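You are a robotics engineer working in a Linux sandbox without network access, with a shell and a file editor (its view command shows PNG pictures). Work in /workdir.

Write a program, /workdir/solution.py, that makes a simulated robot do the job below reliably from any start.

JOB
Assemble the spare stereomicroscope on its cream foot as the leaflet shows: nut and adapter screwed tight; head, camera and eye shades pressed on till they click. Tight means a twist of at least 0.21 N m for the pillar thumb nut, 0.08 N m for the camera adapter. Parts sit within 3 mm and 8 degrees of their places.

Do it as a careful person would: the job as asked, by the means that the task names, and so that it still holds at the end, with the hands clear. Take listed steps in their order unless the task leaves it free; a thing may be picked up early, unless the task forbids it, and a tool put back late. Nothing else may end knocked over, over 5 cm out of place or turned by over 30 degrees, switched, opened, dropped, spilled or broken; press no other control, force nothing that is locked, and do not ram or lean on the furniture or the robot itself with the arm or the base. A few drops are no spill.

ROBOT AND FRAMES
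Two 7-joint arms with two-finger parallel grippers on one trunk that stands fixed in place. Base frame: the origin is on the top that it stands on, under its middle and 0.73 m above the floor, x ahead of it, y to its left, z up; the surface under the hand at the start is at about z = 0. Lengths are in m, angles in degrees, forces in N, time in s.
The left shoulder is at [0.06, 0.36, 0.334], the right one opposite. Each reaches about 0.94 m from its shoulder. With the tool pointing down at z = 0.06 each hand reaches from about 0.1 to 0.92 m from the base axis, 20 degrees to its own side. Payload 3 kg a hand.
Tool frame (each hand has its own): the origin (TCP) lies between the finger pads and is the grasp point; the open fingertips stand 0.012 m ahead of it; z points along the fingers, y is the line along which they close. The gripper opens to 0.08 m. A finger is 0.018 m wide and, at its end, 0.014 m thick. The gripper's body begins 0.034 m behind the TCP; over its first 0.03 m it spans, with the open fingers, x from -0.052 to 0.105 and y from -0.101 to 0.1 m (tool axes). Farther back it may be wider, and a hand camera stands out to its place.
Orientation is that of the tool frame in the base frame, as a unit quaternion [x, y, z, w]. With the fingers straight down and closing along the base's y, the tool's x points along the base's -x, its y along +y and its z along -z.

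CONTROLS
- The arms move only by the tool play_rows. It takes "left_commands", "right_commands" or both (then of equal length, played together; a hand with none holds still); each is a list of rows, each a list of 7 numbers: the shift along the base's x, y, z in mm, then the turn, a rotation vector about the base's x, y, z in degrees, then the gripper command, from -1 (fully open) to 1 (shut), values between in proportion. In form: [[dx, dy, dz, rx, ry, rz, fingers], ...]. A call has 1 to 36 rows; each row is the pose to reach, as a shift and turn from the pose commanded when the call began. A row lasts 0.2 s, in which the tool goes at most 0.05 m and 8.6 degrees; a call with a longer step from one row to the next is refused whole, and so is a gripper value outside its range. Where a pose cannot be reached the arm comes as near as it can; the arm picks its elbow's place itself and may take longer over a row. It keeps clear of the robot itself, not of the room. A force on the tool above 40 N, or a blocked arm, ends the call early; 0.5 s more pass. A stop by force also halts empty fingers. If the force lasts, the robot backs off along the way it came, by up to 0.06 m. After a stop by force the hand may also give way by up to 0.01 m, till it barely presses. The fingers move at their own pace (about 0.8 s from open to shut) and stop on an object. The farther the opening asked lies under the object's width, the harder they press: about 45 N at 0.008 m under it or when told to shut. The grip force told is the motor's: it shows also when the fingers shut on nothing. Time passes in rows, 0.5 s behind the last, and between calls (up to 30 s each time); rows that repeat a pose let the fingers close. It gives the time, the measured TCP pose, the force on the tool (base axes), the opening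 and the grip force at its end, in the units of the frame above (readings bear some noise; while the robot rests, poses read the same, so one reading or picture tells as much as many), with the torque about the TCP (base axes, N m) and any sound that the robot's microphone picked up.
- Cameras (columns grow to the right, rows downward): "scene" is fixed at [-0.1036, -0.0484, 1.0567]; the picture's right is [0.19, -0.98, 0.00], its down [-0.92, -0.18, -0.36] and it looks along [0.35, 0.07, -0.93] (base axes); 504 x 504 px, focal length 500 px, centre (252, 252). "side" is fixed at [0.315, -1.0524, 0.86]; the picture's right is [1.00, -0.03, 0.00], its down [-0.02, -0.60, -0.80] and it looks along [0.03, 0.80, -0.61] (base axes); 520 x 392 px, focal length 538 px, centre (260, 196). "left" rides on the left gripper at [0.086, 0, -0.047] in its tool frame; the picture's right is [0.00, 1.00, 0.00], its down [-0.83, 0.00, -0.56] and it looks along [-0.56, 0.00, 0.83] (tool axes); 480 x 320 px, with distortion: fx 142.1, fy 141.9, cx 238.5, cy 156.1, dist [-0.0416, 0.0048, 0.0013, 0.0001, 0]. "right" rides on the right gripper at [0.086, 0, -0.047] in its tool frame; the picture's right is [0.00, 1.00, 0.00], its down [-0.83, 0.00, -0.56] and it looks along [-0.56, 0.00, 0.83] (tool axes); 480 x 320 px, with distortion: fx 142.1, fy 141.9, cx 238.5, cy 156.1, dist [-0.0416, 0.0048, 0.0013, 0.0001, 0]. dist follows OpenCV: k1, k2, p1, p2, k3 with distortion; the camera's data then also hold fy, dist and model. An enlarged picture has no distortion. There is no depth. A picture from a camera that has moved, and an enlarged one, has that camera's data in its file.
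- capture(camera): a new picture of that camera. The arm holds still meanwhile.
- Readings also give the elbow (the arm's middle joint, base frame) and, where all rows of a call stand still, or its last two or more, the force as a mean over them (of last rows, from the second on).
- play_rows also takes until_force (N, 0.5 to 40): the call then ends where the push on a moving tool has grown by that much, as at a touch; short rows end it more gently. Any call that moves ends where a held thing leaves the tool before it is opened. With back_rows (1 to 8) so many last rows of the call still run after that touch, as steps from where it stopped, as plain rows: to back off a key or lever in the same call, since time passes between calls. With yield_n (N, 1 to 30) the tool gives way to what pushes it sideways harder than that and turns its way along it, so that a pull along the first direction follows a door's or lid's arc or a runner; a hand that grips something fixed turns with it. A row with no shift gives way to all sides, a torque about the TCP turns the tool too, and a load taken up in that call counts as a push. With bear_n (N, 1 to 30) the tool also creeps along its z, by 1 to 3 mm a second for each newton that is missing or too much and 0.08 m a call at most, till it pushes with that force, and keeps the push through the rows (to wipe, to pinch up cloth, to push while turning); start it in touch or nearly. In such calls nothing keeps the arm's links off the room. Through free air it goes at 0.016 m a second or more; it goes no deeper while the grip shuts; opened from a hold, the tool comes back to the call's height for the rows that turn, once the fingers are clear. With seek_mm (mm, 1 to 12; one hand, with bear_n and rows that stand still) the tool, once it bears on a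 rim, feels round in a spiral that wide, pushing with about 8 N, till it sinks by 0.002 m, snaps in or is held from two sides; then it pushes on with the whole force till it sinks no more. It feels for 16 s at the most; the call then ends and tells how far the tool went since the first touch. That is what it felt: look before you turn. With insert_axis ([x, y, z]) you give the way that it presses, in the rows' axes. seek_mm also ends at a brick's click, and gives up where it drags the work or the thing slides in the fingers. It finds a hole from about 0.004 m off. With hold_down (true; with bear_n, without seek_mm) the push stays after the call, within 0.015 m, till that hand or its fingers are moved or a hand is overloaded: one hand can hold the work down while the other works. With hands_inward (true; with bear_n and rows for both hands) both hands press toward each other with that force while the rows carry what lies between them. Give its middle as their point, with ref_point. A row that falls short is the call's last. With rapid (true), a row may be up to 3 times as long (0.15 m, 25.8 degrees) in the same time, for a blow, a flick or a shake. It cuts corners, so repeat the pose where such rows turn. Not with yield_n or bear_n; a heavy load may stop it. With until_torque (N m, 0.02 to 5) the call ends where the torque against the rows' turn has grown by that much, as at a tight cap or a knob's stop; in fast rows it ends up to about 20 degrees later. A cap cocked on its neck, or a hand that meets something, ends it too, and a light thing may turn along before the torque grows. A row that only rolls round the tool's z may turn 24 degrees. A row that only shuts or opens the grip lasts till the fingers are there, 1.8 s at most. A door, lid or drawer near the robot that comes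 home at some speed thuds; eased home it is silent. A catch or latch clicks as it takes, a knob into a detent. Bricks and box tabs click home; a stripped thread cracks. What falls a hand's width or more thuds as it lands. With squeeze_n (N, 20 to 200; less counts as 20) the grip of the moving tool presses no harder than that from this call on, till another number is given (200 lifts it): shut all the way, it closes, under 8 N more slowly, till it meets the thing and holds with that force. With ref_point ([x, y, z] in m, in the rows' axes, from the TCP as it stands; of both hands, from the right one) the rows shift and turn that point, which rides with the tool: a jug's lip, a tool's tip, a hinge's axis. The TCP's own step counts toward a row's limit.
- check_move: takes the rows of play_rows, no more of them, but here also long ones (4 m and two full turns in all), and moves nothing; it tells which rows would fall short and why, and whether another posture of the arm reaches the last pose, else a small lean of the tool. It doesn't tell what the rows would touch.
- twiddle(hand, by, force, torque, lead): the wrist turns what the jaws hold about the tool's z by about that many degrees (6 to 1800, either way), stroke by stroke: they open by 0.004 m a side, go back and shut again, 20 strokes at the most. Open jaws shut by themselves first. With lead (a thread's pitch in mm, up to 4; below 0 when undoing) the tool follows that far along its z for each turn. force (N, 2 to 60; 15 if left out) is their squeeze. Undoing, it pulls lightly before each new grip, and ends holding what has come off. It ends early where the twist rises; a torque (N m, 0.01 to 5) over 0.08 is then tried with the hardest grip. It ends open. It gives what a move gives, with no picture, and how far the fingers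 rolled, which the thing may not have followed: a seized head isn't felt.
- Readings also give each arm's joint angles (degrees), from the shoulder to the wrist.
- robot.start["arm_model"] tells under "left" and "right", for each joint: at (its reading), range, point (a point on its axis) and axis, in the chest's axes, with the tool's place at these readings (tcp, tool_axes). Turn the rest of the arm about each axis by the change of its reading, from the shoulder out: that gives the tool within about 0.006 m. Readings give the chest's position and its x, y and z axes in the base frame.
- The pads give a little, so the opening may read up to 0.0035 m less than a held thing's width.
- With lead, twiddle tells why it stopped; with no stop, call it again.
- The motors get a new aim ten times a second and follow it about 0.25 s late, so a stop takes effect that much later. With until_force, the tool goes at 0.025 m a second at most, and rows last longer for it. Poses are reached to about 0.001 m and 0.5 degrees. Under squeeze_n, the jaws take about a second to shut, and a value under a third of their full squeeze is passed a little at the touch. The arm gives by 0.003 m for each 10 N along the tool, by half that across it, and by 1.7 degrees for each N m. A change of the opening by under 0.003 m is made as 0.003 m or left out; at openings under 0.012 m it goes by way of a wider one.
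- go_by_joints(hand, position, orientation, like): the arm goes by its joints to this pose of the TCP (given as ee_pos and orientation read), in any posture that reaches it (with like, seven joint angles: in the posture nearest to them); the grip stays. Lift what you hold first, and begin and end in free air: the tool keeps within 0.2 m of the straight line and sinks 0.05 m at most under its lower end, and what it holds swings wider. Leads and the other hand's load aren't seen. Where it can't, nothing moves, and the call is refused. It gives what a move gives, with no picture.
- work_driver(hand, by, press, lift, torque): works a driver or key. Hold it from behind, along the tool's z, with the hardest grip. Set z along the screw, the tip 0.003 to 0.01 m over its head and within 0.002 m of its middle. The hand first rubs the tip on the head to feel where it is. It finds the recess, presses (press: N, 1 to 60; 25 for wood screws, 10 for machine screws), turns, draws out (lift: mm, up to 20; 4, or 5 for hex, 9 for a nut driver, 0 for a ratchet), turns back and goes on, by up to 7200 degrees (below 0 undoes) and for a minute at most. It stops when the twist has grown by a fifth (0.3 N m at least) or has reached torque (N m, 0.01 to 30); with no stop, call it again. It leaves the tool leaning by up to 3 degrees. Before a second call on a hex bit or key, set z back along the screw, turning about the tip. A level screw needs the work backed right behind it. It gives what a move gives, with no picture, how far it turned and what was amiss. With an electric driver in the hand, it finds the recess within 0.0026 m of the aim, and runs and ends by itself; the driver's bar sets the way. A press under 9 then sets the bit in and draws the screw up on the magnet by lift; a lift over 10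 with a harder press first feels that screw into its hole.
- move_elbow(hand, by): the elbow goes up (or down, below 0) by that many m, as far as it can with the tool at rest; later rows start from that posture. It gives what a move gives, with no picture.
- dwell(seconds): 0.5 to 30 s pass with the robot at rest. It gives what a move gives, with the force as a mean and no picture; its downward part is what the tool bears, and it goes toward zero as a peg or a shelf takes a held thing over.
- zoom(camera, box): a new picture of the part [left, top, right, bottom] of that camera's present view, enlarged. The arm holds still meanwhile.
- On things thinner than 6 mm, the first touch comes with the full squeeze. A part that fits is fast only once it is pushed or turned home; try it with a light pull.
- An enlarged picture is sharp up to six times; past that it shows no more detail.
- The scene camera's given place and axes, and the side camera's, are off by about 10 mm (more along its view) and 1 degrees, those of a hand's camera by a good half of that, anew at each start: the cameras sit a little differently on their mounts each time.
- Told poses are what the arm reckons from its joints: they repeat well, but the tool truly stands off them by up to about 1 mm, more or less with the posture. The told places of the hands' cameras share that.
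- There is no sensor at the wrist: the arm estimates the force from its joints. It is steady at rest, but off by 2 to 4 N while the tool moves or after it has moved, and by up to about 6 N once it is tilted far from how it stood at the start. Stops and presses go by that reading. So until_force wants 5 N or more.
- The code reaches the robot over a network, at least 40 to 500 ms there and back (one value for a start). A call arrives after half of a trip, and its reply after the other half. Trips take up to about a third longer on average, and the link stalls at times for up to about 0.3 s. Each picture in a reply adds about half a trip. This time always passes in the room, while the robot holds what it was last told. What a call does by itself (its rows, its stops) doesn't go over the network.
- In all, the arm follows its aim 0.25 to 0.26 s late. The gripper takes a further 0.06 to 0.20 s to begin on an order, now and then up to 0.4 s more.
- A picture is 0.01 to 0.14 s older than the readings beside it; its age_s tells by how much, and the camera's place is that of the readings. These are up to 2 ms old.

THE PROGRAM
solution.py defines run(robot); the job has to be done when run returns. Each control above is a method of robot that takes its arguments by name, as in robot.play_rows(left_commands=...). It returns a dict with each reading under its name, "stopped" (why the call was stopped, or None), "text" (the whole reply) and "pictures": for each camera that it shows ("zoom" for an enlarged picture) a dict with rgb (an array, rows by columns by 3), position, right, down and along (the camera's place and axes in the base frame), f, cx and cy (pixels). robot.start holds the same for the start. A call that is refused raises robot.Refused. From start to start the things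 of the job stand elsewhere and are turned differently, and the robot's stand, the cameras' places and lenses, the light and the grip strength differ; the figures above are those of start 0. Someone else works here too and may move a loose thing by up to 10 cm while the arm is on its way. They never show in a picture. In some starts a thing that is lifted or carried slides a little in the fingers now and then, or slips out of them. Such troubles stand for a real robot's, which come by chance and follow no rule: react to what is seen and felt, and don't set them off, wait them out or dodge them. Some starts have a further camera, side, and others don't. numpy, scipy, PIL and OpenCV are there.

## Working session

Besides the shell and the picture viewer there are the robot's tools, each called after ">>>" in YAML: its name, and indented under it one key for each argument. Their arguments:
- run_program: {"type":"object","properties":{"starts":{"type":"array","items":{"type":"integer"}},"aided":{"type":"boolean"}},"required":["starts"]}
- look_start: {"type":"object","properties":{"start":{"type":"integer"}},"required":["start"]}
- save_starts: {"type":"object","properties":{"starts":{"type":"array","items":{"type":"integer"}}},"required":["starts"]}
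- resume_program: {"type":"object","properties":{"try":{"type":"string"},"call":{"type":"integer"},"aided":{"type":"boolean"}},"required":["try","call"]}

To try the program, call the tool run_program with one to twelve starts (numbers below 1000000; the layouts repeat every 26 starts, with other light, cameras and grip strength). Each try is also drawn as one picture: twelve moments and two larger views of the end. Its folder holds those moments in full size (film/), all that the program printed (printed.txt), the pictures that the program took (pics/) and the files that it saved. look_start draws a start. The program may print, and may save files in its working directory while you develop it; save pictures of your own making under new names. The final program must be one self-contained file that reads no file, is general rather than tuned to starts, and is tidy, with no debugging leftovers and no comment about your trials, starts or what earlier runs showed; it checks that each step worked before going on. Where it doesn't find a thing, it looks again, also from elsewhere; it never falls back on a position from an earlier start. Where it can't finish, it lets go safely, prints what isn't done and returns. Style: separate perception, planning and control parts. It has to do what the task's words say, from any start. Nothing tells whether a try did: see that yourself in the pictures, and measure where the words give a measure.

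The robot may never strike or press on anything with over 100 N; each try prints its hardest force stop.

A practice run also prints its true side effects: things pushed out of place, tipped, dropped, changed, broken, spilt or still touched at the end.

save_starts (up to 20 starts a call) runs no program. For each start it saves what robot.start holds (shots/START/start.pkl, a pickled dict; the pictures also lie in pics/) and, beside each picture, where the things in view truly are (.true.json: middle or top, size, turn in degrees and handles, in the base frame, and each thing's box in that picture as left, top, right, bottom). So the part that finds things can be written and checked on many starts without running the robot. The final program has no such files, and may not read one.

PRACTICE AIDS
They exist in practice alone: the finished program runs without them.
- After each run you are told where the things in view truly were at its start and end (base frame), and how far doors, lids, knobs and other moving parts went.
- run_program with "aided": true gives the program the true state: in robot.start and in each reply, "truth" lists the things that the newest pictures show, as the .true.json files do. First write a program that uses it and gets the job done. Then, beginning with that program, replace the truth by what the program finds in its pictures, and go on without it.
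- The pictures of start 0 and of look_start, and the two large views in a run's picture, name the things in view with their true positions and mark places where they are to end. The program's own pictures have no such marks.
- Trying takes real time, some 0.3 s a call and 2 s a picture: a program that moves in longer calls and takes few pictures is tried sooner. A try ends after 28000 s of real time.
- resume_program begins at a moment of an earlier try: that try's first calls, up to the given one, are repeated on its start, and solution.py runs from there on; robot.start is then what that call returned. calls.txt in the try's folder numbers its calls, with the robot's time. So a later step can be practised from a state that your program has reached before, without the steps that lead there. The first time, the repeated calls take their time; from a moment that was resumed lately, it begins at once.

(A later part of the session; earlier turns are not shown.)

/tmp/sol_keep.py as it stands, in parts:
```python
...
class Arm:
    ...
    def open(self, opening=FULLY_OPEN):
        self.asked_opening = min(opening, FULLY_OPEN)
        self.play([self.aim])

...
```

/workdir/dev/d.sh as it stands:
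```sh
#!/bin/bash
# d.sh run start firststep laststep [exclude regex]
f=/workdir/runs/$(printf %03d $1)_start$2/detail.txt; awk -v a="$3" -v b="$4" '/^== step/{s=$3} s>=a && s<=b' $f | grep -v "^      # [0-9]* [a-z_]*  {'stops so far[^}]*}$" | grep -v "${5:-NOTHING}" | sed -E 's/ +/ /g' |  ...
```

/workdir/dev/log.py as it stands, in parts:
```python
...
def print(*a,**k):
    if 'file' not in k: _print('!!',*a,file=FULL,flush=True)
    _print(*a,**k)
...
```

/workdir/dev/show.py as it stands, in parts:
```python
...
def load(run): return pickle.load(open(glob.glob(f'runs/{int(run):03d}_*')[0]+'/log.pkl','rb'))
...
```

```bash
cd /workdir; cat src/k_handler.py src/l_job.py
```

```text
# ======================================================================================
# Control: taking, fitting, pressing and screwing
# ======================================================================================

class Handler:
    """Does the hands' work, and checks by look and feel that each piece of it came off."""

    def __init__(self, mover, observer):
        self.mover, self.observer, self.bench, self.link = mover, observer, mover.bench, mover.link

    def measure(self, views, part, step):
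        if part is self.bench.perched:
            self.observer.find_on_seat(views[-1], step)
        else:
            self.observer.find_loose(views, part, 0.015 if len(views) == 1 else 0)

    def reach(self, hand, grip, approach, part, step):
        """Puts the open fingers round a part, after measuring it from afar and from close by."""
        arm, way = self.mover.arms[hand], approach.way
        arm.asked_opening = approach.dock.opening(grip)
        self.mover.arrive(hand, approach)
        views = [self.observer.look(hand, part.centre, part.kind.radius + 0.025)]
        self.measure(views, part, step)
        tool = part.pose @ approach.turn @ grip.tool
        hover = ((transform(part.pose, part.kind.hull) - tool[:3, 3]) @ way).max() + 0.028
        arm.move(along(tool, way, hover))
        views.append(self.observer.look(hand, part.centre, part.kind.radius + 0.01))
        self.measure(views, part, step)
        tool = part.pose @ approach.turn @ grip.tool
        arm.move(arm.steered(along(tool, way, hover - 0.008)))
        arm.touch(tool, 8, 0.005)
        if gap(arm.pose, tool) > 4 * MM:
            raise Surprise(f"the fingers met something on their way to the {part.kind.name}")

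    def grasp(self, hand, grip, name):
        arm = self.mover.arms[hand]
        opening = arm.asked_opening
        arm.close()
        if not arm.grasps(grip.width):
            closed = arm.opening
            arm.open(opening)
            raise Surprise(f"the fingers closed to {closed / MM:.0f} mm, which does not fit the {name}")

    def pick(self, transfer, part, step):
        hand, arm = transfer.hand, self.mover.arms[transfer.hand]
        self.reach(hand, transfer.grip, transfer.pick, part, step)
        in_tool = inverse(arm.pose) @ part.pose @ transfer.pick.turn
        self.grasp(hand, transfer.grip, part.kind.name)
        self.bench.forget(part)
        self.mover.loads[hand] = Load(part, transfer.grip, in_tool, in_tool, transfer.place)
        self.mover.withdraw(hand)

    def check_hold(self, hand):
        load = self.mover.loads[hand]
        if not self.mover.arms[hand].grasps(load.grip.width):
            raise Surprise(f"the {load.part.kind.name} is no longer between the fingers")

    def release(self, hand, gape):
        self.mover.arms[hand].open(self.mover.arms[hand].opening + gape)
        self.mover.loads[hand] = None
        self.mover.withdraw(hand)

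    def set_down(self, hand):
        """Leaves the held part on the table, at the place planned for it."""
        arm, load = self.mover.arms[hand], self.mover.loads[hand]
        self.mover.arrive(hand, load.place)
        self.check_hold(hand)
        self.observer.find_load(hand)
        tool = load.place.dock.pose @ load.place.turn @ inverse(load.in_tool)
        arm.move(along(tool, UP, 0.025))
        arm.touch(along(tool, UP, -0.008), 6)
        load.part.pose = load.place.landing
        self.bench.loose.append(load.part)
        self.release(hand, load.place.dock.gape)

    def shove(self, shove, part):
        """Pushes a part over the table with shut fingers, and looks where it has got to."""
        arm = self.mover.arms[shove.hand]
        arm.asked_opening = 0.0
        self.mover.arrive(shove.hand, shove.approach)
        for pose in (shove.path[0], shove.path[-1]):
            arm.touch(pose, 10, 0.005)
            if gap(arm.pose, pose) > 6 * MM:
                raise Surprise(f"the fingers met something while pushing the {part.kind.name} clear")
        arm.move(shove.path[0])
        self.mover.withdraw(shove.hand)
        arm.asked_opening, part.pose = FULLY_OPEN, shove.landing
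        self.observer.examine(part, 0.03)
        if part not in self.bench.loose:
            raise Surprise(f"the {part.kind.name} has rolled away")

    def aim_at_seat(self, hand, step, height):
        """The tool pose that holds the load so many mm above its seat."""
        load = self.mover.loads[hand]
        return self.bench.seat(step) @ load.place.turn @ mm(z=height) @ inverse(load.in_tool)

    def height(self, hand, step):
        """How many mm the load is above its seat."""
        return (inverse(self.bench.seat(step)) @ self.mover.arms[hand].pose @ self.mover.loads[hand].in_tool)[2, 3] / MM

    def bring(self, hand, step):
        """Holds the load just short of its parent, in line with its seat."""
        arm, load = self.mover.arms[hand], self.mover.loads[hand]
        self.mover.arrive(hand, load.place)
        self.check_hold(hand)
        self.observer.find_load(hand)
        mouth = transform(self.bench.seat(step), (0, 0, step.entry * MM))
        views = [self.observer.look(hand, mouth - 0.02 * UP, 0.1)]
        self.observer.find_assembly(views[0])
        self.observer.find_seat(views, step, True)
        arm.move(self.aim_at_seat(hand, step, step.entry + 16))
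        self.observer.find_load(hand)
        mouth = transform(self.bench.seat(step), (0, 0, (step.entry - 10) * MM))
        held = transform(arm.pose @ load.in_tool, step.kind.centre)
        views.append(self.observer.look(hand, (mouth + held) / 2, step.kind.radius + 0.02))
        self.observer.find_seat(views, step, False)
        self.check_hold(hand)
        for height in (9, 4):
            arm.move(arm.steered(self.aim_at_seat(hand, step, step.entry + height)))

    def insert(self, hand, step):
        """Pushes the load lightly onto its parent, and feels for the hole if it meets a rim."""
        arm, way = self.mover.arms[hand], self.bench.seat(step)[:3, 2]
        goal, enough = (step.stop, 60) if step.action == "slide" else (-5, step.stop + 2.5)
        for attempt in range(3):
            if attempt:
                arm.seek(-way)
            arm.touch(self.aim_at_seat(hand, step, goal), 7, 0.002)
            self.check_hold(hand)
            if step.action == "screw" and self.height(hand, step) < step.stop - 4:
                raise Trouble(f"the {step.kind.name} has gone down beside its thread")
            if self.height(hand, step) < enough:
                return
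        raise Trouble(f"the {step.kind.name} stays {self.height(hand, step):.0f} mm above its seat")

    def press(self, hand, step, clicks):
        """Pushes harder and harder till there have been more clicks than `clicks`."""
        for force in np.append(np.arange(10, step.effort, 4), [step.effort] * 2):
            if self.link.clicks == clicks:
                self.mover.arms[hand].feel(self.aim_at_seat(hand, step, -14), float(force), 0.002)
        if self.link.clicks == clicks:
            raise Trouble(f"the {step.kind.name} did not click")

    def mount(self, hand, step):
        """Fits the load and lets go of it."""
        self.bring(hand, step)
        clicks = self.link.clicks
        self.insert(hand, step)
        if step.action == "press":
            self.press(hand, step, clicks)
        self.release(hand, self.mover.loads[hand].place.dock.gape)

    def inspect(self, hand, step):
        """Looks at this step's part on its parent. Returns its pose relative to its seat."""
        centre = transform(self.bench.seat(step), step.kind.centre)
        self.observer.find_on_seat(self.observer.look(hand, centre, step.kind.radius + 0.035), step)
        return inverse(self.bench.seat(step)) @ self.bench.perched.pose

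    def steady_head(self, hand, grip, approach, offset):
        """Takes hold of the head from the side and brings it back from an offset to its place."""
        arm, head = self.mover.arms[hand], self.bench.find(HEAD)
        arm.asked_opening = approach.dock.opening(grip)
        self.mover.arrive(hand, approach)
        tool = head.pose @ grip.tool
        arm.move(along(tool, approach.way, 0.03))
        arm.touch(tool, 7)
        if gap(arm.pose, tool) > 4 * MM:
            raise Surprise("the fingers met something on their way to the head")
        self.grasp(hand, grip, head.kind.name)
        self.mover.steadying = hand
        goal = head.pose @ inverse(offset)
        arm.follow([pose @ inverse(head.pose) @ arm.aim for pose in fine_path([head.pose, goal], MM, 3)[1:]])
        swing = goal @ inverse(head.pose)
        self.bench.move_from(head, swing)
        self.bench.head_turn, self.mover.exits[hand] = 0.0, swing @ self.mover.exits[hand]

    def free_head(self):
        hand, self.mover.steadying = self.mover.steadying, None
        if hand:
            self.release(hand, 0.02)

    def screw(self, hand, approach, step):
        """Turns a part that sits on its thread till the twist has risen to the step's effort."""
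        arm = self.mover.arms[hand]
        self.reach(hand, SCREWING_GRIPS[step.kind], approach, self.bench.perched, step)
        height = (inverse(self.bench.seat(step)) @ self.bench.perched.pose)[2, 3] / MM
        tight = arm.twiddle(360 * (np.clip(height, 0, step.stop) / step.pitch + 2.5), step.effort, step.pitch)
        self.mover.withdraw(hand)
        self.free_head()
        return tight

# ======================================================================================
# The job
# ======================================================================================

class Job:
    ATTEMPTS = 12
    AWKWARD = 11        # the cost of a transfer from which it is worth making way for a better one

    def __init__(self, robot):
        self.bench = Bench()
        self.mover = Mover(Link(robot), self.bench)
        self.observer = Observer(self.mover)
        self.surveyor = Surveyor(self.mover, self.observer)
        self.handler = Handler(self.mover, self.observer)
        self.troubles, self.attempted, self.relayed = [], None, []

    def penalty(self, hand, grip):
        """What speaks against a hand and a grip from the troubles of the present step."""
        surplus = sum(1 if hand == other else -1 for other, _ in self.troubles)
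        return 3 * max(surplus, 0) + 3 * sum(grip is used for _, used in self.troubles)

    def holder(self):
        return next((hand for hand, load in self.mover.loads.items() if load), None)

    def plan_fetch(self, part, step, *without):
        """The best transfer of a part to its seat, or None. A part to be pressed has to be held near its axis."""
        perched, choices = part is self.bench.perched, part.kind.grips
        source = replace(seat_dock(step, part.pose), depth=0.0) if perched else table_dock(part)
        if part.toppled and not perched:
            choices = choices + [grip for grip in spare_grips(part.kind)
                                 if step.action != "press" or np.hypot(*grip.tool[:2, 3]) < 0.016]
        return best_transfer(self.mover.planners(part, *without), choices, source,
                             [seat_dock(step, self.bench.seat(step))], self.penalty)

    def plan_relay(self, part, *without):
        """The best transfer of a part to a roomy spot, the right way up or else as near to that as can be; or None."""
        kind, source, planners = part.kind, table_dock(part), self.mover.planners(part, *without)
        spots, spare = free_spots(self.bench), [grip for grip in spare_grips(kind) if source.over_table(grip).any()]
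        for rest in [kind.usual_rest] + [rest for rest in kind.rests[1:] if rest[2, 2] > part.pose[2, 2] - 0.1]:
            best = None
            for targets in spot_docks(spots, kind, rest):
                transfer = best_transfer(planners, kind.grips + spare, source, targets, self.penalty)
                if transfer and (not best or transfer.cost < best.cost - 2):
                    best = transfer
                if best and best.cost < self.AWKWARD:
                    break
            if best:
                return best
        return None

    def redirect(self, hand, docks):
        """Plans anew where a hand takes its load, as it holds it now. Tells whether one of the docks will do."""
        load, planner = self.mover.loads[hand], self.mover.planner(hand)
        grip = Grip(inverse(load.in_tool), load.grip.width, 0.0)
        place = next(filter(None, (best_approach(planner, grip, dock) for dock in docks)), None)
        load.place = place or load.place
        return bool(place)

    def put_down(self, hand):
        kind, spots = self.mover.loads[hand].part.kind, free_spots(self.bench)
        if not self.redirect(hand, (dock for rest in kind.rests for docks in spot_docks(spots, kind, rest) for dock in docks)):
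            raise Trouble(f"there is no place to put the {kind.name} down")
        self.handler.set_down(hand)

    def next_move(self, part, step, *without):
        """The transfer that best takes a part toward its seat, straight or by way of the table, and the whole cost."""
        straight = self.plan_fetch(part, step, *without)
        options = [(straight.cost if straight else np.inf, straight)]
        relay = options[0][0] > self.AWKWARD and self.plan_relay(part, *without)
        if relay:
            after = self.plan_fetch(Part(part.kind, relay.place.landing), step, part, *without)
            if after or part.toppled:
                options.append((relay.cost + (after.cost if after else 25) + 15 * self.relayed.count(part), relay))
        return min(options, key=lambda option: option[0])

    def in_the_way(self, part, step, limit):
        """The loose parts without which a part would get toward its seat for less than `limit`, the worst first."""
        others = [other for other in self.bench.loose if other is not part]
        cost, transfer = self.next_move(part, step, *others)
        if cost >= limit:
            return []
        hindrances = {}
        for other in others:
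            planner = self.mover.planner(transfer.hand, part, *(rest for rest in others if rest is not other))
            hindered = best_transfer({transfer.hand: planner}, [transfer.grip], transfer.pick.dock, [transfer.place.dock],
                                     self.penalty)
            hindrances[other] = hindered.cost - transfer.cost if hindered else np.inf
        return sorted((other for other in others if hindrances[other] > 2), key=hindrances.get, reverse=True)

    def choose(self, step):
        """The part to move next for this step, and its transfer if it has one."""
        self.bench.reseat()
        parts = [self.bench.perched] if self.bench.perched else [p for p in self.bench.loose if p.kind is step.kind]
        cost, transfer, part = min(((*self.next_move(part, step), part) for part in sorted(parts, key=lambda p: p.toppled)),
                                   key=lambda option: option[0])
        for hindered in parts if cost > self.AWKWARD + 4 else ():
            for other in self.in_the_way(hindered, step, cost - 8):
                relay = self.relayed.count(other) < 2 and self.plan_relay(other)
                if relay and relay.cost < cost - 4:
                    return other, relay
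        return part, transfer

    def push_clear(self, part):
        """Shoves a part to where it can be taken. One that is out of reach for that too is looked for anew."""
        if part is self.bench.perched:
            raise Trouble(f"no hand can take the {part.kind.name} on its seat")
        shove = best_shove(self.mover.planners(), self.mover.planners(part), self.bench, part)
        if not shove:
            self.bench.forget(part)
            raise Surprise(f"no hand can bring the {part.kind.name} to its seat")
        self.handler.shove(shove, part)

    def fetch(self, step):
        """Takes a part for this step with a hand that can bring it to its seat, after any moves that this needs."""
        if step.kind in self.surveyor.missing() and not any(part.kind is step.kind for part in self.bench.loose):
            self.surveyor.review(step.kind)
        for _ in range(8):
            part, transfer = self.choose(step)
            if not transfer:
                self.push_clear(part)
                continue
            self.attempted = transfer.hand, transfer.grip
            self.handler.pick(transfer, part, step)
            if transfer.place.dock.fall is None:
                return
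            self.relayed.append(part)
            self.handler.set_down(transfer.hand)
        raise Trouble(f"the {step.kind.name} gets no nearer to its seat")

    def steady_head(self, offset, step=None):
        """Takes the head from its side and sets it right, so that the other hand has room for a step's screwing."""
        options = steadying_options(self.mover.planners(), self.bench.find(HEAD))
        for _, hand, grip, approach in sorted(options, key=lambda option: option[0] + self.penalty(*option[1:3])):
            planner = self.mover.planner(other_hand(hand), self.bench.perched, other_posture=approach.inner)
            if step is None or best_turning(planner, step, self.bench.perched):
                self.attempted = hand, grip
                return self.handler.steady_head(hand, grip, approach, offset)
        raise Trouble("no hand can steady the head")

    def tighten(self, step):
        """Screws the perched part down. Returns the hand that did it."""
        if step.parent is HEAD:
            self.steady_head(turn(z=self.bench.head_turn), step)
        part, grip = self.bench.perched, SCREWING_GRIPS[step.kind]
        options = [(approach.cost + self.penalty(hand, grip), hand, approach)
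                   for hand, planner in self.mover.planners(part).items()
                   for approach in [best_turning(planner, step, part)] if approach]
        if not options:
            raise Trouble(f"no hand can turn the {step.kind.name}")
        _, hand, approach = min(options, key=lambda option: option[0])
        if not self.handler.screw(hand, approach, step):
            self.handler.inspect(hand, step)
            raise Trouble(f"the {step.kind.name} turns without getting tight")
        return hand

    def place(self, step):
        """Puts this step's part on its parent. Returns the hand that did it."""
        if not self.holder():
            self.fetch(step)
        hand = self.holder()
        self.handler.mount(hand, step)
        return hand

    def attempt(self, step):
        if step.action == "press":
            self.place(step)
            return
        if step.action != "screw":
            hand = self.place(step)
        else:
            if not self.bench.perched:
                self.handler.inspect(self.place(step), step)
            hand = self.tighten(step)
        offset = self.handler.inspect(hand, step)
        askew = abs(wrap(heading(offset), step.kind.period)) if step.kind.period else 0
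        if offset[2, 3] > 2.8 * MM or max(angle_between(offset[:3, 2], UP), askew) > 6:
            raise Trouble(f"the {step.kind.name} sits {offset[2, 3] / MM:.0f} mm high and {askew:.0f} degrees off")

    def free_hands(self):
        """Gets the hands out of their docks. Returns the hand, if any, that left its load in its dock."""
        emptied = None
        for hand, arm in self.mover.arms.items():
            load, docked = self.mover.loads[hand], self.mover.exits[hand] is not None
            if hand != self.mover.steadying:
                self.mover.withdraw(hand)
            if load and not arm.grasps(load.grip.width):
                self.mover.loads[hand], emptied = None, hand if docked else None
        self.handler.free_head()
        return emptied

    def recover(self, step, trouble):
        """Finds out how things stand after a trouble. A part that would not go in twice is put down for a new grip."""
        emptied = self.free_hands()
        if emptied and gap(self.mover.arms[emptied].pose, self.bench.seat(step)) < 0.2:
            with suppress(Surprise):
                self.handler.inspect(emptied, step)
        if isinstance(trouble, Surprise):
            self.surveyor.review(step.kind)
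        hand = self.holder()
        if hand:
            load = self.mover.loads[hand]
            load.failures += 1
            if load.failures > 1 or load.part.kind is not step.kind or not self.redirect(
                    hand, [seat_dock(step, self.bench.seat(step))]):
                self.put_down(hand)

    def prepare(self):
        self.mover.lift_hands()
        for _ in range(3):
            try:
                return self.surveyor.explore()
            except Trouble as trouble:
                print(f"Looking over the bench: {trouble}")
        raise Trouble("the bench could not be surveyed")

    def do(self, step):
        self.troubles, self.attempted, self.relayed, last = [], None, [], None
        for _ in range(self.ATTEMPTS):
            try:
                if last:
                    self.recover(step, last)
                self.attempt(step)
            except Trouble as trouble:
                print(f"{step.kind.name}: {trouble}")
                self.troubles += [self.attempted] if self.attempted else []
                self.attempted, last = None, trouble
            else:
                self.bench.fitted.append(Part(step.kind, self.bench.seat(step)))
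                self.bench.perched = None
                return
        raise Trouble(f"the {step.kind.name} could not be fitted")

    def centre_head(self):
        """Looks whether the pressing has pushed or turned the head aside in its loose fit, and sets it right."""
        for attempt in range(4):
            offset, head = self.observer.head_offset(), self.bench.find(HEAD)
            centres = transform(inverse(head.pose), [part.centre for part in self.bench.fitted[self.bench.fitted.index(head):]])
            miss = np.linalg.norm(transform(offset, centres) - centres, axis=1).max() / MM
            if miss < (2, 2, 2.5, 3)[attempt]:
                return
            if attempt < 3:
                with suppress(Trouble):
                    self.steady_head(offset)
                self.free_hands()
        raise Trouble(f"the head stays {miss:.0f} mm beside its place")

    def let_go(self):
        """Puts down what is still held and takes both arms away, as far as that can be done safely."""
        with suppress(Trouble):
            self.free_hands()
            if self.holder():
                self.put_down(self.holder())
        for hand in HANDS:
            with suppress(Trouble):
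                self.mover.park(hand)

    def run(self):
        try:
            self.prepare()
            for step in LEAFLET:
                self.do(step)
            self.centre_head()
            print("The microscope is assembled.")
        except Trouble as trouble:
            left = [step.kind.name for step in LEAFLET[max(len(self.bench.fitted) - 1, 0):]]
            print(f"Stopped: {trouble}. Not fitted: {', '.join(left) or 'nothing'}.")
        self.let_go()


def run(robot):
    Job(robot).run()
```

View /workdir/runs/048_start32/film.png

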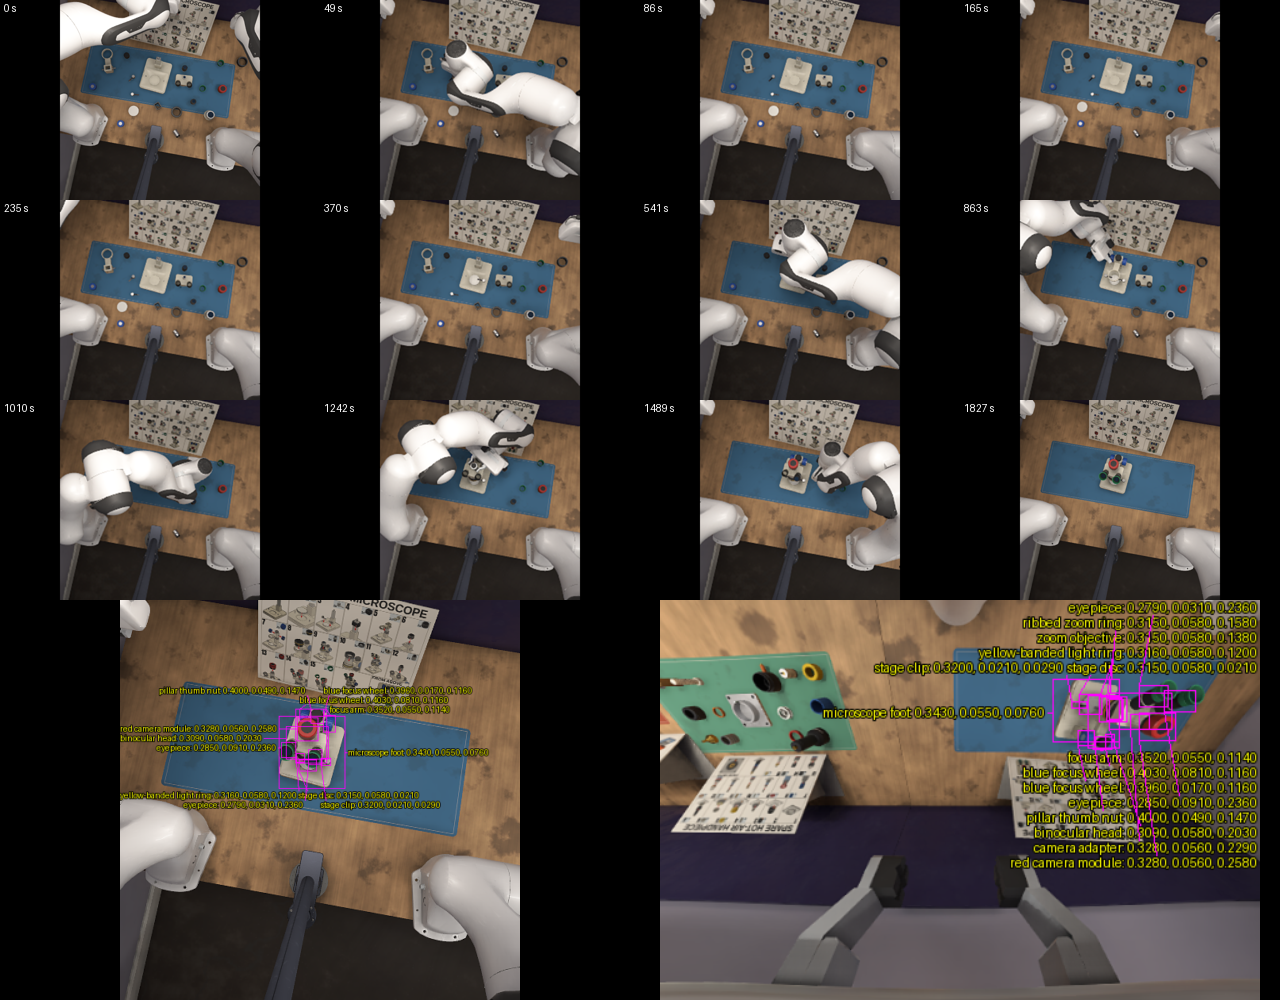

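```bash
cd /workdir; W=190 dev/d.sh 48 30 12 12 | tail -60
```

```text
 v124 bears_out camera adapter [-0. -0. 0. -0. 0. 0.] 0.48 col 0.95
 ON SEAT camera adapter [ 0.5 1.1 2.1 0.7 -0.2 -0. ]
 steady right [-38. 0. 25. 0. -90. 0.] 2.9 [ 75. 10. -63. 165. 98. 98. -169.]
 ROUTE right True [ 69. 9. -57. 165. 97. 96. -169.] [ 75. 10. -63. 165. 98. 98. -169.]
 feel 569 7 free [ 0.7 -0.5 -0.5 -0.1 0. -0.2] [3.3 2.3 0.6]
 closed 570 56.6 39.6
 screw left 0.0 [ 62. -17. -3. 140. -0. 57. -23.]
 v125 find_fitted binocular head [ 0.2 1.7 0.1 -0.1 0.1 0.6] 0.62 
 v125 find_fitted binocular head [ 0.2 1.7 0.1 -0.1 0.1 0.6] 0.62 
 v125 find_on_seat camera adapter [ 0. 0.1 -0.3 -0. -0.4 -0. ] 0.49 
 v125 bears_out camera adapter [-0. -0. -0. 0. 0. 0.] 0.49 col 0.99
 ON SEAT camera adapter [ 0.8 0.1 1.7 -0. -0.4 -0. ]
 v126 find_fitted binocular head [ 0.1 -0.1 -0.1 -0.1 0. -0.1] 0.61 
 v126 find_fitted binocular head [ 0.1 -0.1 -0.1 -0.1 0. -0.1] 0.61 
 v126 find_on_seat camera adapter [ 0. -0.1 -0.1 0. -0.4 -0. ] 0.48 
 v126 bears_out camera adapter [ 0. 0. -0. 0. -0. -0.] 0.49 col 0.97
 ON SEAT camera adapter [ 0.9 0.2 1.9 0. -0.4 -0. ]
 feel 580 8 free [ 0.4 0.7 0.2 -0.1 -0.1 0.1] [0.3 0.5 0.5]
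 # 581 twiddle the arm has no room for the strokes {'fingers rolled': 195.0, 'strokes': 5}
 # 582 twiddle the grip shut on nothing {'fingers rolled': 0.0, 'strokes': 0}
 # 583 twiddle the jaws are shut, and hold nothing {'fingers rolled': 0.0, 'strokes': 0}
 # 584 twiddle the jaws are shut, and hold nothing {'fingers rolled': 0.0, 'strokes': 0}
 # 585 twiddle the jaws are shut, and hold nothing {'fingers rolled': 0.0, 'strokes': 0}
 # 586 twiddle the jaws are shut, and hold nothing {'fingers rolled': 0.0, 'strokes': 0}
 # 587 twiddle the jaws are shut, and hold nothing {'fingers rolled': 0.0, 'strokes': 0}
 # 588 twiddle the jaws are shut, and hold nothing {'fingers rolled': 0.0, 'strokes': 0}
 # 589 twiddle the jaws are shut, and hold nothing {'fingers rolled': 0.0, 'strokes': 0}
 # 590 twiddle the jaws are shut, and hold nothing {'fingers rolled': 0.0, 'strokes': 0}
 # 591 twiddle the jaws are shut, and hold nothing {'fingers rolled': 0.0, 'strokes': 0}
 # 592 twiddle the jaws are shut, and hold nothing {'fingers rolled': 0.0, 'strokes': 0}
 v127 find_fitted binocular head [-2.1 -0.6 -0.4 0. -0.1 -1. ] 0.55 
 v127 find_fitted binocular head [-2.1 -0.6 -0.4 0. -0.1 -1. ] 0.55 
 v127 find_on_seat camera adapter [ 0.2 -0.2 -0.4 -0.6 -0.3 -0. ] 0.6 
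 v127 bears_out camera adapter [ 0. 0. 0. 0. -0. 0.] 0.6 col 0.97
 ON SEAT camera adapter [ 0.2 -0.7 1.6 -0.6 -0.3 -0. ]
!! camera adapter: the camera adapter turns without getting tight
 steady right [-38. 0. 25. 0. -80. 0.] 3.1 [ -30. -9. 45. 168. 96. 84. -161.]
 feel 611 7 free [-0.3 -0.3 -0.6 0.4 -0.1 0.2] [2.3 1.9 2.4]
 closed 612 56.2 41.1
 screw left 0.0 [ 63. -17. -3. 140. -2. 56. -21.]
 v128 find_fitted binocular head [ 0.1 0.8 0.2 -0.1 0. -0.1] 0.63 
 v128 find_fitted binocular head [ 0.1 0.8 0.2 -0.1 0. -0.1] 0.63 
 v128 find_on_seat camera adapter [ 0. 0. -0.5 -0. -0.7 0. ] 0.47 
 v128 bears_out camera adapter [ 0. -0. -0. 0. 0. 0.] 0.47 col 0.99
 ON SEAT camera adapter [ 0.8 0.4 1.5 -0. -0.7 0. ]
 v129 find_fitted binocular head [ 0. 0.2 0.1 -0.2 0. -0. ] 0.65 
 v129 find_fitted binocular head [ 0. 0.2 0.1 -0.2 0. -0. ] 0.65 
 v129 find_on_seat camera adapter [ 0. 0. -0.4 0. -0.8 0. ] 0.51 
 v129 bears_out camera adapter [ 0. 0. -0. 0. 0. 0.] 0.51 col 0.96
 ON SEAT camera adapter [ 0.9 0.3 1.6 0. -0.8 0. ]
 feel 622 8 free [ 0.2 -0.1 0.1 -0. 0.2 0.2] [-1.1 0.2 2.2]
 # 623 twiddle the arm has no room for the strokes {'fingers rolled': 183.0, 'strokes': 5}
 # 624 twiddle the arm has no room for the strokes {'fingers rolled': 112.0, 'strokes': 5}
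 # 625 twiddle {'fingers rolled': 361.0, 'strokes': 6}
 # 626 twiddle the twist at the wrist rose to the torque asked for {'fingers rolled': 129.0, 'strokes': 3}
 v130 find_fitted binocular head [-1.5 -1.9 -0.3 0. 0.1 0.1] 0.61 
 v130 find_fitted binocular head [-1.5 -1.9 -0.3 0. 0.1 0.1] 0.61 
 v130 find_on_seat camera adapter [ 0. -0. -0.4 -0.5 -0.1 -0. ] 0.52 
 v130 bears_out camera adapter [-0. 0. -0. 0. -0. 0.] 0.52 col 0.98
 ON SEAT camera adapter [ 0. -0.5 -0.4 -0.5 -0.1 -0. ]
```

```bash
cd /workdir; cat src/f_control.py; grep -n "^58[0-4]\|^62[2-6]" runs/048_start30/calls.txt | cut -c1-400; grep -ah "twiddle" runs/04[5-8]_start*/detail.txt | sed -E 's/^ *# [0-9]+ twiddle +//; s/\{.*//' | sort | uniq -c
```

```text
# ======================================================================================
# Control: one arm with its gripper
# ======================================================================================

FULLY_OPEN = 0.08


class Link:
    """Passes calls to the robot, keeps its newest readings and counts the clicks that it hears."""

    def __init__(self, robot):
        self.robot, self.reading, self.clicks = robot, robot.start, 0

    def call(self, name, **arguments):
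        try:
            reply = getattr(self.robot, name)(**arguments)
        except self.robot.Refused as refusal:
            raise Trouble(f"{name} was refused: {refusal}") from refusal
        if "left_ee_pos" in reply:
            self.reading = reply
        self.clicks += any(sound in str(reply.get("heard")) for sound in ("snap", "click"))
        return reply


class Arm:
    """Moves one arm by rows and keeps track of the pose that it was last told."""

    def __init__(self, link, hand):
        self.link, self.hand = link, hand
        self.kinematics = Kinematics(hand, link.robot.start)
        self.aim = self.pose
        self.asked_opening = FULLY_OPEN

    def read(self, name):
        return np.array(self.link.reading[f"{self.hand}_{name}"], float)

    @property
    def pose(self):
        pose = shift(*self.read("ee_pos"))
        pose[:3, :3] = Rotation.from_quat(self.read("orientation")).as_matrix()
        return pose

    @property
    def posture(self):
        return self.read("joint angles")

    @property
    def opening(self):
        return float(self.read("width"))

    @property
    def force(self):
        return self.read("wrist_force")

    def play(self, path, **options):
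        """Plays up to 36 poses as rows. Returns the reply, with "halt": why it ended early, or None."""
        fingers = 1 - 2 * self.asked_opening / FULLY_OPEN
        rows = [[*(pose - self.aim)[:3, 3] / MM, *rotation_between(self.aim, pose), fingers] for pose in path]
        reply = self.link.call("play_rows", **{f"{self.hand}_commands": np.round(rows, 4).tolist()}, **options)
        reply["halt"] = reply["stopped"] or next((key for key in reply if "out of reach" in key), None)
        if "bear_n" in options or "yield_n" in options or (reply["halt"] and "until_force" not in options):
            self.aim = self.pose
        elif reply["halt"]:
            self.aim = min(fine_path([self.aim, *path], 0.2 * MM), key=lambda pose: gap(pose, self.pose))
        else:
            self.aim = path[-1]
        return reply

    def follow(self, path, **options):
        """Goes along a path of any length; raises Trouble if it is held up."""
        path = fine_path([self.aim, *path], 0.048, 8.4)[1:]
        for chunk in np.array_split(np.array(path), (len(path) + 35) // 36):
            halt = self.play(list(chunk), **options)["halt"]
            if halt:
                raise Surprise(f"the {self.hand} arm was held up: {halt}")

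    def move(self, pose, step=0.03, **options):
        self.follow(fine_path([self.aim, pose], step, 7.0)[1:], **options)

    def steered(self, pose):
        """The aim that takes the tool to a pose if it goes on lagging behind its aim as it does now."""
        aim = turn(*rotation_between(self.pose, self.aim)) @ pose
        aim[:3, 3] = pose[:3, 3] + (self.aim - self.pose)[:3, 3]
        return aim

    def take_posture(self, posture):
        """Swings the elbow round to a posture that holds the tool where it is."""
        if np.abs(posture - self.posture).max() > 4:
            reply = self.link.call("go_by_joints", hand=self.hand, position=self.aim[:3, 3].tolist(), like=posture.tolist(),
                                   orientation=Rotation.from_matrix(self.aim[:3, :3]).as_quat().tolist())
            if reply["stopped"]:
                self.aim = self.pose
                raise Surprise(f"the {self.hand} arm was held up: {reply['stopped']}")

    def feel(self, pose, force, step=0.003):
        """Goes slowly toward a pose till the push has grown by `force`. Returns the reply."""
        aim = self.steered(pose)
        return self.play(fine_path([self.aim, aim], max(step, gap(self.aim, aim) / 35))[1:], until_force=force)

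    def touch(self, pose, force, step=0.003):
        """Feels toward a pose till it is reached or a second stop at the same place shows something in the way."""
        for attempt in range(5):
            before = self.pose
            if not self.feel(pose, force, step)["halt"] or (attempt and gap(before, self.pose) < 1.5 * MM):
                return

    def seek(self, way, force=8):
        """Bears along a direction and feels round for the hole."""
        self.play([self.aim] * 2, bear_n=force, seek_mm=3, insert_axis=way.tolist())

    def twiddle(self, degrees, torque, pitch):
        """Screws down what lies between the jaws, by so many degrees at most. Tells whether the torque was reached."""
        for _ in range(12):
            reply = self.link.call("twiddle", hand=self.hand, by=float(np.clip(degrees, 180, 900)), force=25,
                                   torque=torque, lead=pitch)
            self.aim, self.asked_opening = self.pose, self.opening
            degrees -= reply["fingers rolled"]
            if "torque asked for" in (reply["stopped"] or ""):
                return True
            if degrees <= 0:
                break
        return False

    def open(self, opening=FULLY_OPEN):
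        self.asked_opening = min(opening, FULLY_OPEN)
        self.play([self.aim])

    def close(self):
        self.asked_opening = 0.0
        self.play([self.aim] * 3, squeeze_n=60)

    def grasps(self, width):
        return -4.5 * MM < self.opening - width < 2 * MM
580:580 1317.7 s play_rows
581:581 1357.7 s twiddle
582:582 1374.4 s twiddle
583:583 1376.8 s twiddle
584:584 1379.2 s twiddle
622:622 1456.2 s play_rows
623:623 1498.2 s twiddle
624:624 1546.4 s twiddle
625:625 1615.9 s twiddle
626:626 1644.1 s twiddle
     42 
      9 the arm has no room for the strokes 
      1 the grip shut on nothing 
     10 the jaws are shut, and hold nothing 
     28 the twist at the wrist rose to the torque asked for 
```

```bash
cd /workdir; cat dev/log.py | head -120; cat > dev/t_x.py <<'E'
import pickle,sys,numpy as np
L=pickle.load(open('/workdir/runs/048_start30/log.pkl','rb'))
print(type(L),len(L))
for i in (579,580,581,582,622,623,624,625):
    e=L[i]
    print(i, str(e)[:1500]); print()
E
python3 dev/t_x.py | cut -c1-1200
```

```text
# ---- development logging ----
import pickle,time,sys,traceback
np.set_printoptions(suppress=True,linewidth=220,precision=2)
def tw(T): t=twist_between(np.eye(4),T); return np.append(t[:3]/MM,np.degrees(t[3:])).round(1)
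LOG=[]; NC=[0]; FULL=open('detail.txt','w'); SHEETS=[]; JOB=[None]
def say(*a): print(*a,file=FULL,flush=True)
_print=print
def print(*a,**k):
    if 'file' not in k: _print('!!',*a,file=FULL,flush=True)
    _print(*a,**k)
_vi=View.__init__
def _init(s,picture,pose,cover=(),wood=None):
    _vi(s,picture,pose,cover,wood); s.id=len(LOG)
    LOG.append(dict(tag=f'{len(LOG)}',jpg=cv2.imencode('.png',picture['rgb'])[1],f=s.focal,cx=s.centre[0],cy=s.centre[1],pose=pose,items={},wood=wood,known=picture.get('known'),call=NC[0],fits=[]))
View.__init__=_init
_rel=relocate
def relocate(views,part,doubt,frame=None,reach=0.0,swings=(0,),axes=((1,0,0),(0,1,0))):
    f=_rel(views,part,doubt,frame,reach,swings,axes); who=sys._getframe(1).f_code.co_name
    if who=='<genexpr>': who='find_load'
    if who not in('sharpen','identify','judged','<listcomp>') and (who!='confirms' or f.support<.3):
        fr=shift(*part.centre) if frame is None else frame
        say(f'    v{views[-1].id}',who,part.kind.name,tw(inverse(fr)@f.pose@inverse(part.pose)@fr),round(f.support,2),'col %.2f'%views[-1].colour_match(part) if who=='bears_out' else '')
        e=LOG[views[-1].id]; e['fits'].append((who,part.kind.name,part.pose.copy(),f.pose.copy(),f.support,frame))
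        if part.kind.name!='assembly': e['items'][part.kind.name]=f.pose
    return f
_call=Link.call
def call(s,name,**kw):
    NC[0]+=1
    try: r=_call(s,name,**kw)
    except Trouble as t: say('      #',NC[0],t); raise
    TRUTH[0]=(lambda t: t.get('things') if isinstance(t,dict) else t)(r.get('truth')) or TRUTH[0]
    std=('stops so far','head pan, tilt','arm_model','stopped','text','t','pictures','truth','halt')
    ex={k:v for k,v in r.items() if k not in std and not any(k.endswith(e) for e in('ee_pos','orientation','wrist_force','wrist_torque','width','gripper_force','joint angles','elbow','chest position','chest axes',"tool's z of",'of its own','mean force','pressing with')) and not k.startswith('stopped in')}
    st=r.get('stopped') or ''
    if 'changed by as much' in st: st=''
    if ex or st: say('      #',NC[0],name,st[:160],ex)
    return r
Link.call=call
def wrap_method(cls,name,before=None,after=None):
    orig=getattr(cls,name)
    def f(s,*a,**k):
        if before: before(s,*a,**k)
        r=orig(s,*a,**k)
        if after: after(s,r,*a,**k)
        return r
    setattr(cls,name,f)
CUR=[None]
def where(arm):
    j=JOB[0]; load=j.mover.loads[arm.hand]
    if load and CUR[0] and j.mover.exits[arm.hand] is not None: return tw(inverse(j.bench.seat(CUR[0])@load.place.turn)@arm.pose@load.in_tool)
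    return ''
wrap_method(Arm,'feel',after=lambda s,r,pose,force,*a: say('    feel',NC[0],force,'HALT' if r['halt'] else 'free',where(s) if len(where(s)) else tw(inverse(pose)@s.pose),s.force))
wrap_method(Arm,'seek',after=lambda s,r,*a: say('    seek',NC[0],where(s),s.force))
wrap_method(Arm,'close',after=lambda s,r: say('    closed',NC[0],round(s.opening*1000,1),s.read('gripper_force')))
def start_step(s,step):
    CUR[0]=step; say('== step',LEAFLET.index(step),step.kind.name,'call',NC[0],'t',s.mover.link.reading['t'],'foot',tw(s.bench.foot.pose)[[0,1,5]],'head',round(s.bench.head_turn,1))
wrap_method(Job,'do',before=start_step)
wrap_method(Handler,'pick',before=lambda s,T,part,step: say('  pick',T.hand,(part.centre*1000).round(),'up %.2f'%part.pose[2,2],'grip',tw(T.grip.tool@FINGERS_DOWN),'cost %.1f %.1f %.1f'%(T.cost,T.pick.cost,T.place.cost),T.pick.posture.round(),T.place.posture.round()))
wrap_method(Handler,'steady_head',before=lambda s,h,g,a,o: say('  steady',h,tw(g.tool@FINGERS_DOWN),round(a.cost,1),a.posture.round()))
wrap_method(Handler,'screw',before=lambda s,h,a,*r: say('  screw',h,round(a.cost,1),a.posture.round()))
wrap_method(Handler,'set_down',before=lambda s,h: say('  set down',h,tw(s.mover.loads[h].place.dock.pose)))
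wrap_method(Observer,'find_on_seat',after=lambda s,r,view,step: say('  ON SEAT',step.kind.name,tw(inverse(s.bench.seat(step))@s.bench.perched.pose)))
wrap_method(HandCamera,'calibrate',after=lambda s,r,S,foot: len(S)>4 and say('  miss',len(S),round(r*1000,1)))
wrap_method(Surveyor,'follow_microscope',after=lambda s,r,*a: say('follow',r,tw(s.bench.foot.pose)))
wrap_method(Observer,'head_offset',after=lambda s,r: say('HEAD OFFSET',tw(r)))
wrap_method(Surveyor,'calibrate',after=lambda s,r,h: say('cal',h,r,tw(s.cameras[h].correction),tw(s.bench.foot.pose)))
def loose(s,r,*a): say('loose',len(s.bench.loose),[(p.kind.name,*(p.centre[:2]*1000).round().astype(int).tolist()) for p in s.bench.loose if not a or p.pose[2,2]<.9],'missing',[k.name for k in s.missing()],'top',s.top.ravel(),'easel',[tw(p.pose)[[0,1,5]] for p in s.bench.fixtures[1:]])
wrap_method(Surveyor,'explore',after=loose); wrap_method(Surveyor,'update',after=loose)
wrap_method(HandCamera,'zoom',before=lambda s,b: np.linalg.norm(s.arm.force)>9 and say('  FORCE',s.arm.hand,s.arm.force,s.arm.posture.round()))
wrap_method(Mover,'route',after=lambda s,r,h,q: (not r or np.abs(s.arms[h].posture-q).max()>6) and say('  ROUTE',h,r,s.arms[h].posture.round(),q.round()))
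wrap_method(Handler,'shove',before=lambda s,v,p: say('  SHOVE',p.kind.name,v.hand,round(v.approach.cost,1),tw(v.path[0]@FINGERS_DOWN),(v.path[-1][:3,3]*1000).round(),v.approach.posture.round()))
def loadlog(s,r,h):
    load=s.mover.loads[h]; arm=s.mover.arms[h]; k=load.part.kind; c=transform(arm.pose@load.in_tool,k.centre); LOG[-1]['items'][k.name]=s.cameras[h].tool_in(type('V',(),dict(pose=LOG[-1]['pose'])))@load.in_tool
    T=[t for t in (TRUTH[0] or []) if k.name in t.get('name','')]; err=''
    if T: err=min(((np.array(t['centre'])-c)@arm.pose[:3,:3]*1000 for t in T),key=np.linalg.norm).round(1)
    say('  LOAD',len(LOG)-1,k.name,tw(load.in_tool@inverse(load.as_gripped)),'truth-est',err)
wrap_method(Observer,'find_load',after=loadlog); TRUTH=[None]
_id=identify; EXAMS=[]
def identify(views,kind,spot,reach):
    p=_id(views,kind,spot,reach); say('  EXAM',kind.name,[v.id for v in views],*(['NONE',spot] if p is None else ['up',p[2,:3].round(2),(transform(p,kind.centre)*1000).round()]))
    for v in views if p is not None else (): LOG[v.id]['items'][kind.name]=p
    EXAMS.append(dict(kind=kind.name,ids=[v.id for v in views],covers=[[(s.paint,s.profile/MM,s.core/MM,s.at) for s in v.cover] for v in views],spot=spot,pose=p)); pickle.dump(EXAMS,open('exams.pkl','wb'))
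    return p
def run(robot):
    j=JOB[0]=Job(robot); t=time.process_time()
    try: j.run()
    except Exception: print(traceback.format_exc()[-1500:])
    finally:
        pickle.dump(LOG,open('log.pkl','wb')); b=j.bench
        pickle.dump(dict(fitted=[(p.kind.name,p.pose) for p in b.fitted],loose=[(p.kind.name,p.pose) for p in b.loose],fixtures=[(p.kind.name,p.pose) for p in b.fixtures],top=j.surveyor.top,cor={h:c.correction for h,c in j.observer.cameras.items()}),open('state.pkl','wb'))
        print('calls',NC[0],'t',j.mover.link.reading['t'],'cpu',round(time.process_time()-t))
<class 'list'> 167Traceback (most recent call last):
  File "/workdir/dev/t_x.py", line 5, in <module>
    e=L[i]
      ~^^^
IndexError: list index out of range
```

```bash
cd /workdir; grep -a -B3 -A3 "no room for the strokes" runs/0*_start*/detail.txt | grep -a "twiddle\|feel" | sed -E 's/ +/ /g; s/runs.//; s/.detail.txt//' | cut -c1-170 | tail -70; cat src/e_planning.py | sed -n 1,313p | grep -n -A28 "def best_turning"
```

```text
036_start2- feel 472 8 free [-0.4 0.2 0.3 0.2 -0.1 -0.2] [-2.4 -0.9 0.3]
036_start2: # 473 twiddle the arm has no room for the strokes {'fingers rolled': 374.0, 'strokes': 6}
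036_start2- # 474 twiddle {'fingers rolled': 23.0, 'strokes': 2}
036_start2- # 475 twiddle the twist at the wrist rose to the torque asked for {'fingers rolled': 535.0, 'strokes': 6}
040_start4- feel 2018 8 free [ 0.1 -0.4 0.5 -0.1 -0.5 -0. ] [2.3 3.1 1.1]
040_start4: # 2019 twiddle the arm has no room for the strokes {'fingers rolled': 196.0, 'strokes': 5}
040_start4- # 2020 twiddle {'fingers rolled': 407.0, 'strokes': 7}
040_start4- # 2021 twiddle the twist at the wrist rose to the torque asked for {'fingers rolled': 461.0, 'strokes': 5}
041_start5- feel 502 8 free [-0.3 0.4 0. 0. 0.3 0.3] [0.9 1.4 0.7]
041_start5: # 503 twiddle the arm has no room for the strokes {'fingers rolled': 341.0, 'strokes': 6}
041_start5- # 504 twiddle {'fingers rolled': 121.0, 'strokes': 3}
041_start5- # 505 twiddle the twist at the wrist rose to the torque asked for {'fingers rolled': 452.0, 'strokes': 5}
042_start8- feel 546 8 free [ 0. 0.1 0.8 0. -0.2 -0.2] [-0.3 -1.9 0.9]
042_start8: # 547 twiddle the arm has no room for the strokes {'fingers rolled': 196.0, 'strokes': 6}
042_start8: # 548 twiddle the arm has no room for the strokes {'fingers rolled': 100.0, 'strokes': 4}
042_start8: # 549 twiddle the arm has no room for the strokes {'fingers rolled': 151.0, 'strokes': 4}
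042_start8: # 550 twiddle the arm has no room for the strokes {'fingers rolled': 276.0, 'strokes': 4}
042_start8- # 551 twiddle the twist at the wrist rose to the torque asked for {'fingers rolled': 210.0, 'strokes': 4}
045_start30- feel 542 8 free [ 0.4 -0.3 -0.4 0. 0.1 -0.4] [-0.4 1.9 0.4]
045_start30: # 543 twiddle the arm has no room for the strokes {'fingers rolled': 183.0, 'strokes': 5}
045_start30- # 544 twiddle {'fingers rolled': 291.0, 'strokes': 5}
045_start30- # 545 twiddle the twist at the wrist rose to the torque asked for {'fingers rolled': 449.0, 'strokes': 5}
045_start36- feel 457 8 free [ 0.1 0.1 -0. -0.3 -0.2 0.4] [-0.6 -2.4 0.5]
045_start36: # 458 twiddle the arm has no room for the strokes {'fingers rolled': 106.0, 'strokes': 4}
045_start36- # 459 twiddle {'fingers rolled': 461.0, 'strokes': 5}
045_start36- # 460 twiddle the twist at the wrist rose to the torque asked for {'fingers rolled': 313.0, 'strokes': 4}
047_start27- feel 469 8 free [ 0.2 -0.4 -0.4 -0.1 -0. -0.1] [ 0.2 -1.2 -0.3]
047_start27: # 470 twiddle the arm has no room for the strokes {'fingers rolled': 306.0, 'strokes': 6}
047_start27- # 471 twiddle {'fingers rolled': 351.0, 'strokes': 4}
047_start27- # 472 twiddle the twist at the wrist rose to the torque asked for {'fingers rolled': 253.0, 'strokes': 4}
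047_start29- feel 714 8 free [-0.2 0.6 0.5 0.1 0. 0.3] [ 1.4 -1. 1.6]
047_start29: # 715 twiddle the arm has no room for the strokes {'fingers rolled': 386.0, 'strokes': 6}
047_start29- # 716 twiddle {'fingers rolled': 234.0, 'strokes': 5}
047_start29- # 717 twiddle the twist at the wrist rose to the torque asked for {'fingers rolled': 284.0, 'strokes': 3}
047_start34- feel 702 8 free [-0.1 -0.1 -0.2 -0.1 -0.2 -0. ] [-0.8 2.1 1.1]
047_start34: # 703 twiddle the arm has no room for the strokes {'fingers rolled': 281.0, 'strokes': 6}
047_start34- # 704 twiddle {'fingers rolled': 101.0, 'strokes': 2}
047_start34- # 705 twiddle the twist at the wrist rose to the torque asked for {'fingers rolled': 510.0, 'strokes': 5}
048_start29- feel 772 8 free [-0. -0.1 -0.1 -0.3 -0. 0.1] [ 1.7 -0.6 1.8]
048_start29: # 773 twiddle the arm has no room for the strokes {'fingers rolled': 294.0, 'strokes': 6}
048_start29- # 774 twiddle {'fingers rolled': 131.0, 'strokes': 3}
048_start29- # 775 twiddle the twist at the wrist rose to the torque asked for {'fingers rolled': 514.0, 'strokes': 5}
048_start30- feel 580 8 free [ 0.4 0.7 0.2 -0.1 -0.1 0.1] [0.3 0.5 0.5]
048_start30: # 581 twiddle the arm has no room for the strokes {'fingers rolled': 195.0, 'strokes': 5}
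048_start30- # 582 twiddle the grip shut on nothing {'fingers rolled': 0.0, 'strokes': 0}
048_start30- # 583 twiddle the jaws are shut, and hold nothing {'fingers rolled': 0.0, 'strokes': 0}
048_start30- # 584 twiddle the jaws are shut, and hold nothing {'fingers rolled': 0.0, 'strokes': 0}
048_start30- feel 622 8 free [ 0.2 -0.1 0.1 -0. 0.2 0.2] [-1.1 0.2 2.2]
048_start30: # 623 twiddle the arm has no room for the strokes {'fingers rolled': 183.0, 'strokes': 5}
048_start30: # 624 twiddle the arm has no room for the strokes {'fingers rolled': 112.0, 'strokes': 5}
048_start30- # 625 twiddle {'fingers rolled': 361.0, 'strokes': 6}
048_start30- # 626 twiddle the twist at the wrist rose to the torque asked for {'fingers rolled': 129.0, 'strokes': 3}
```

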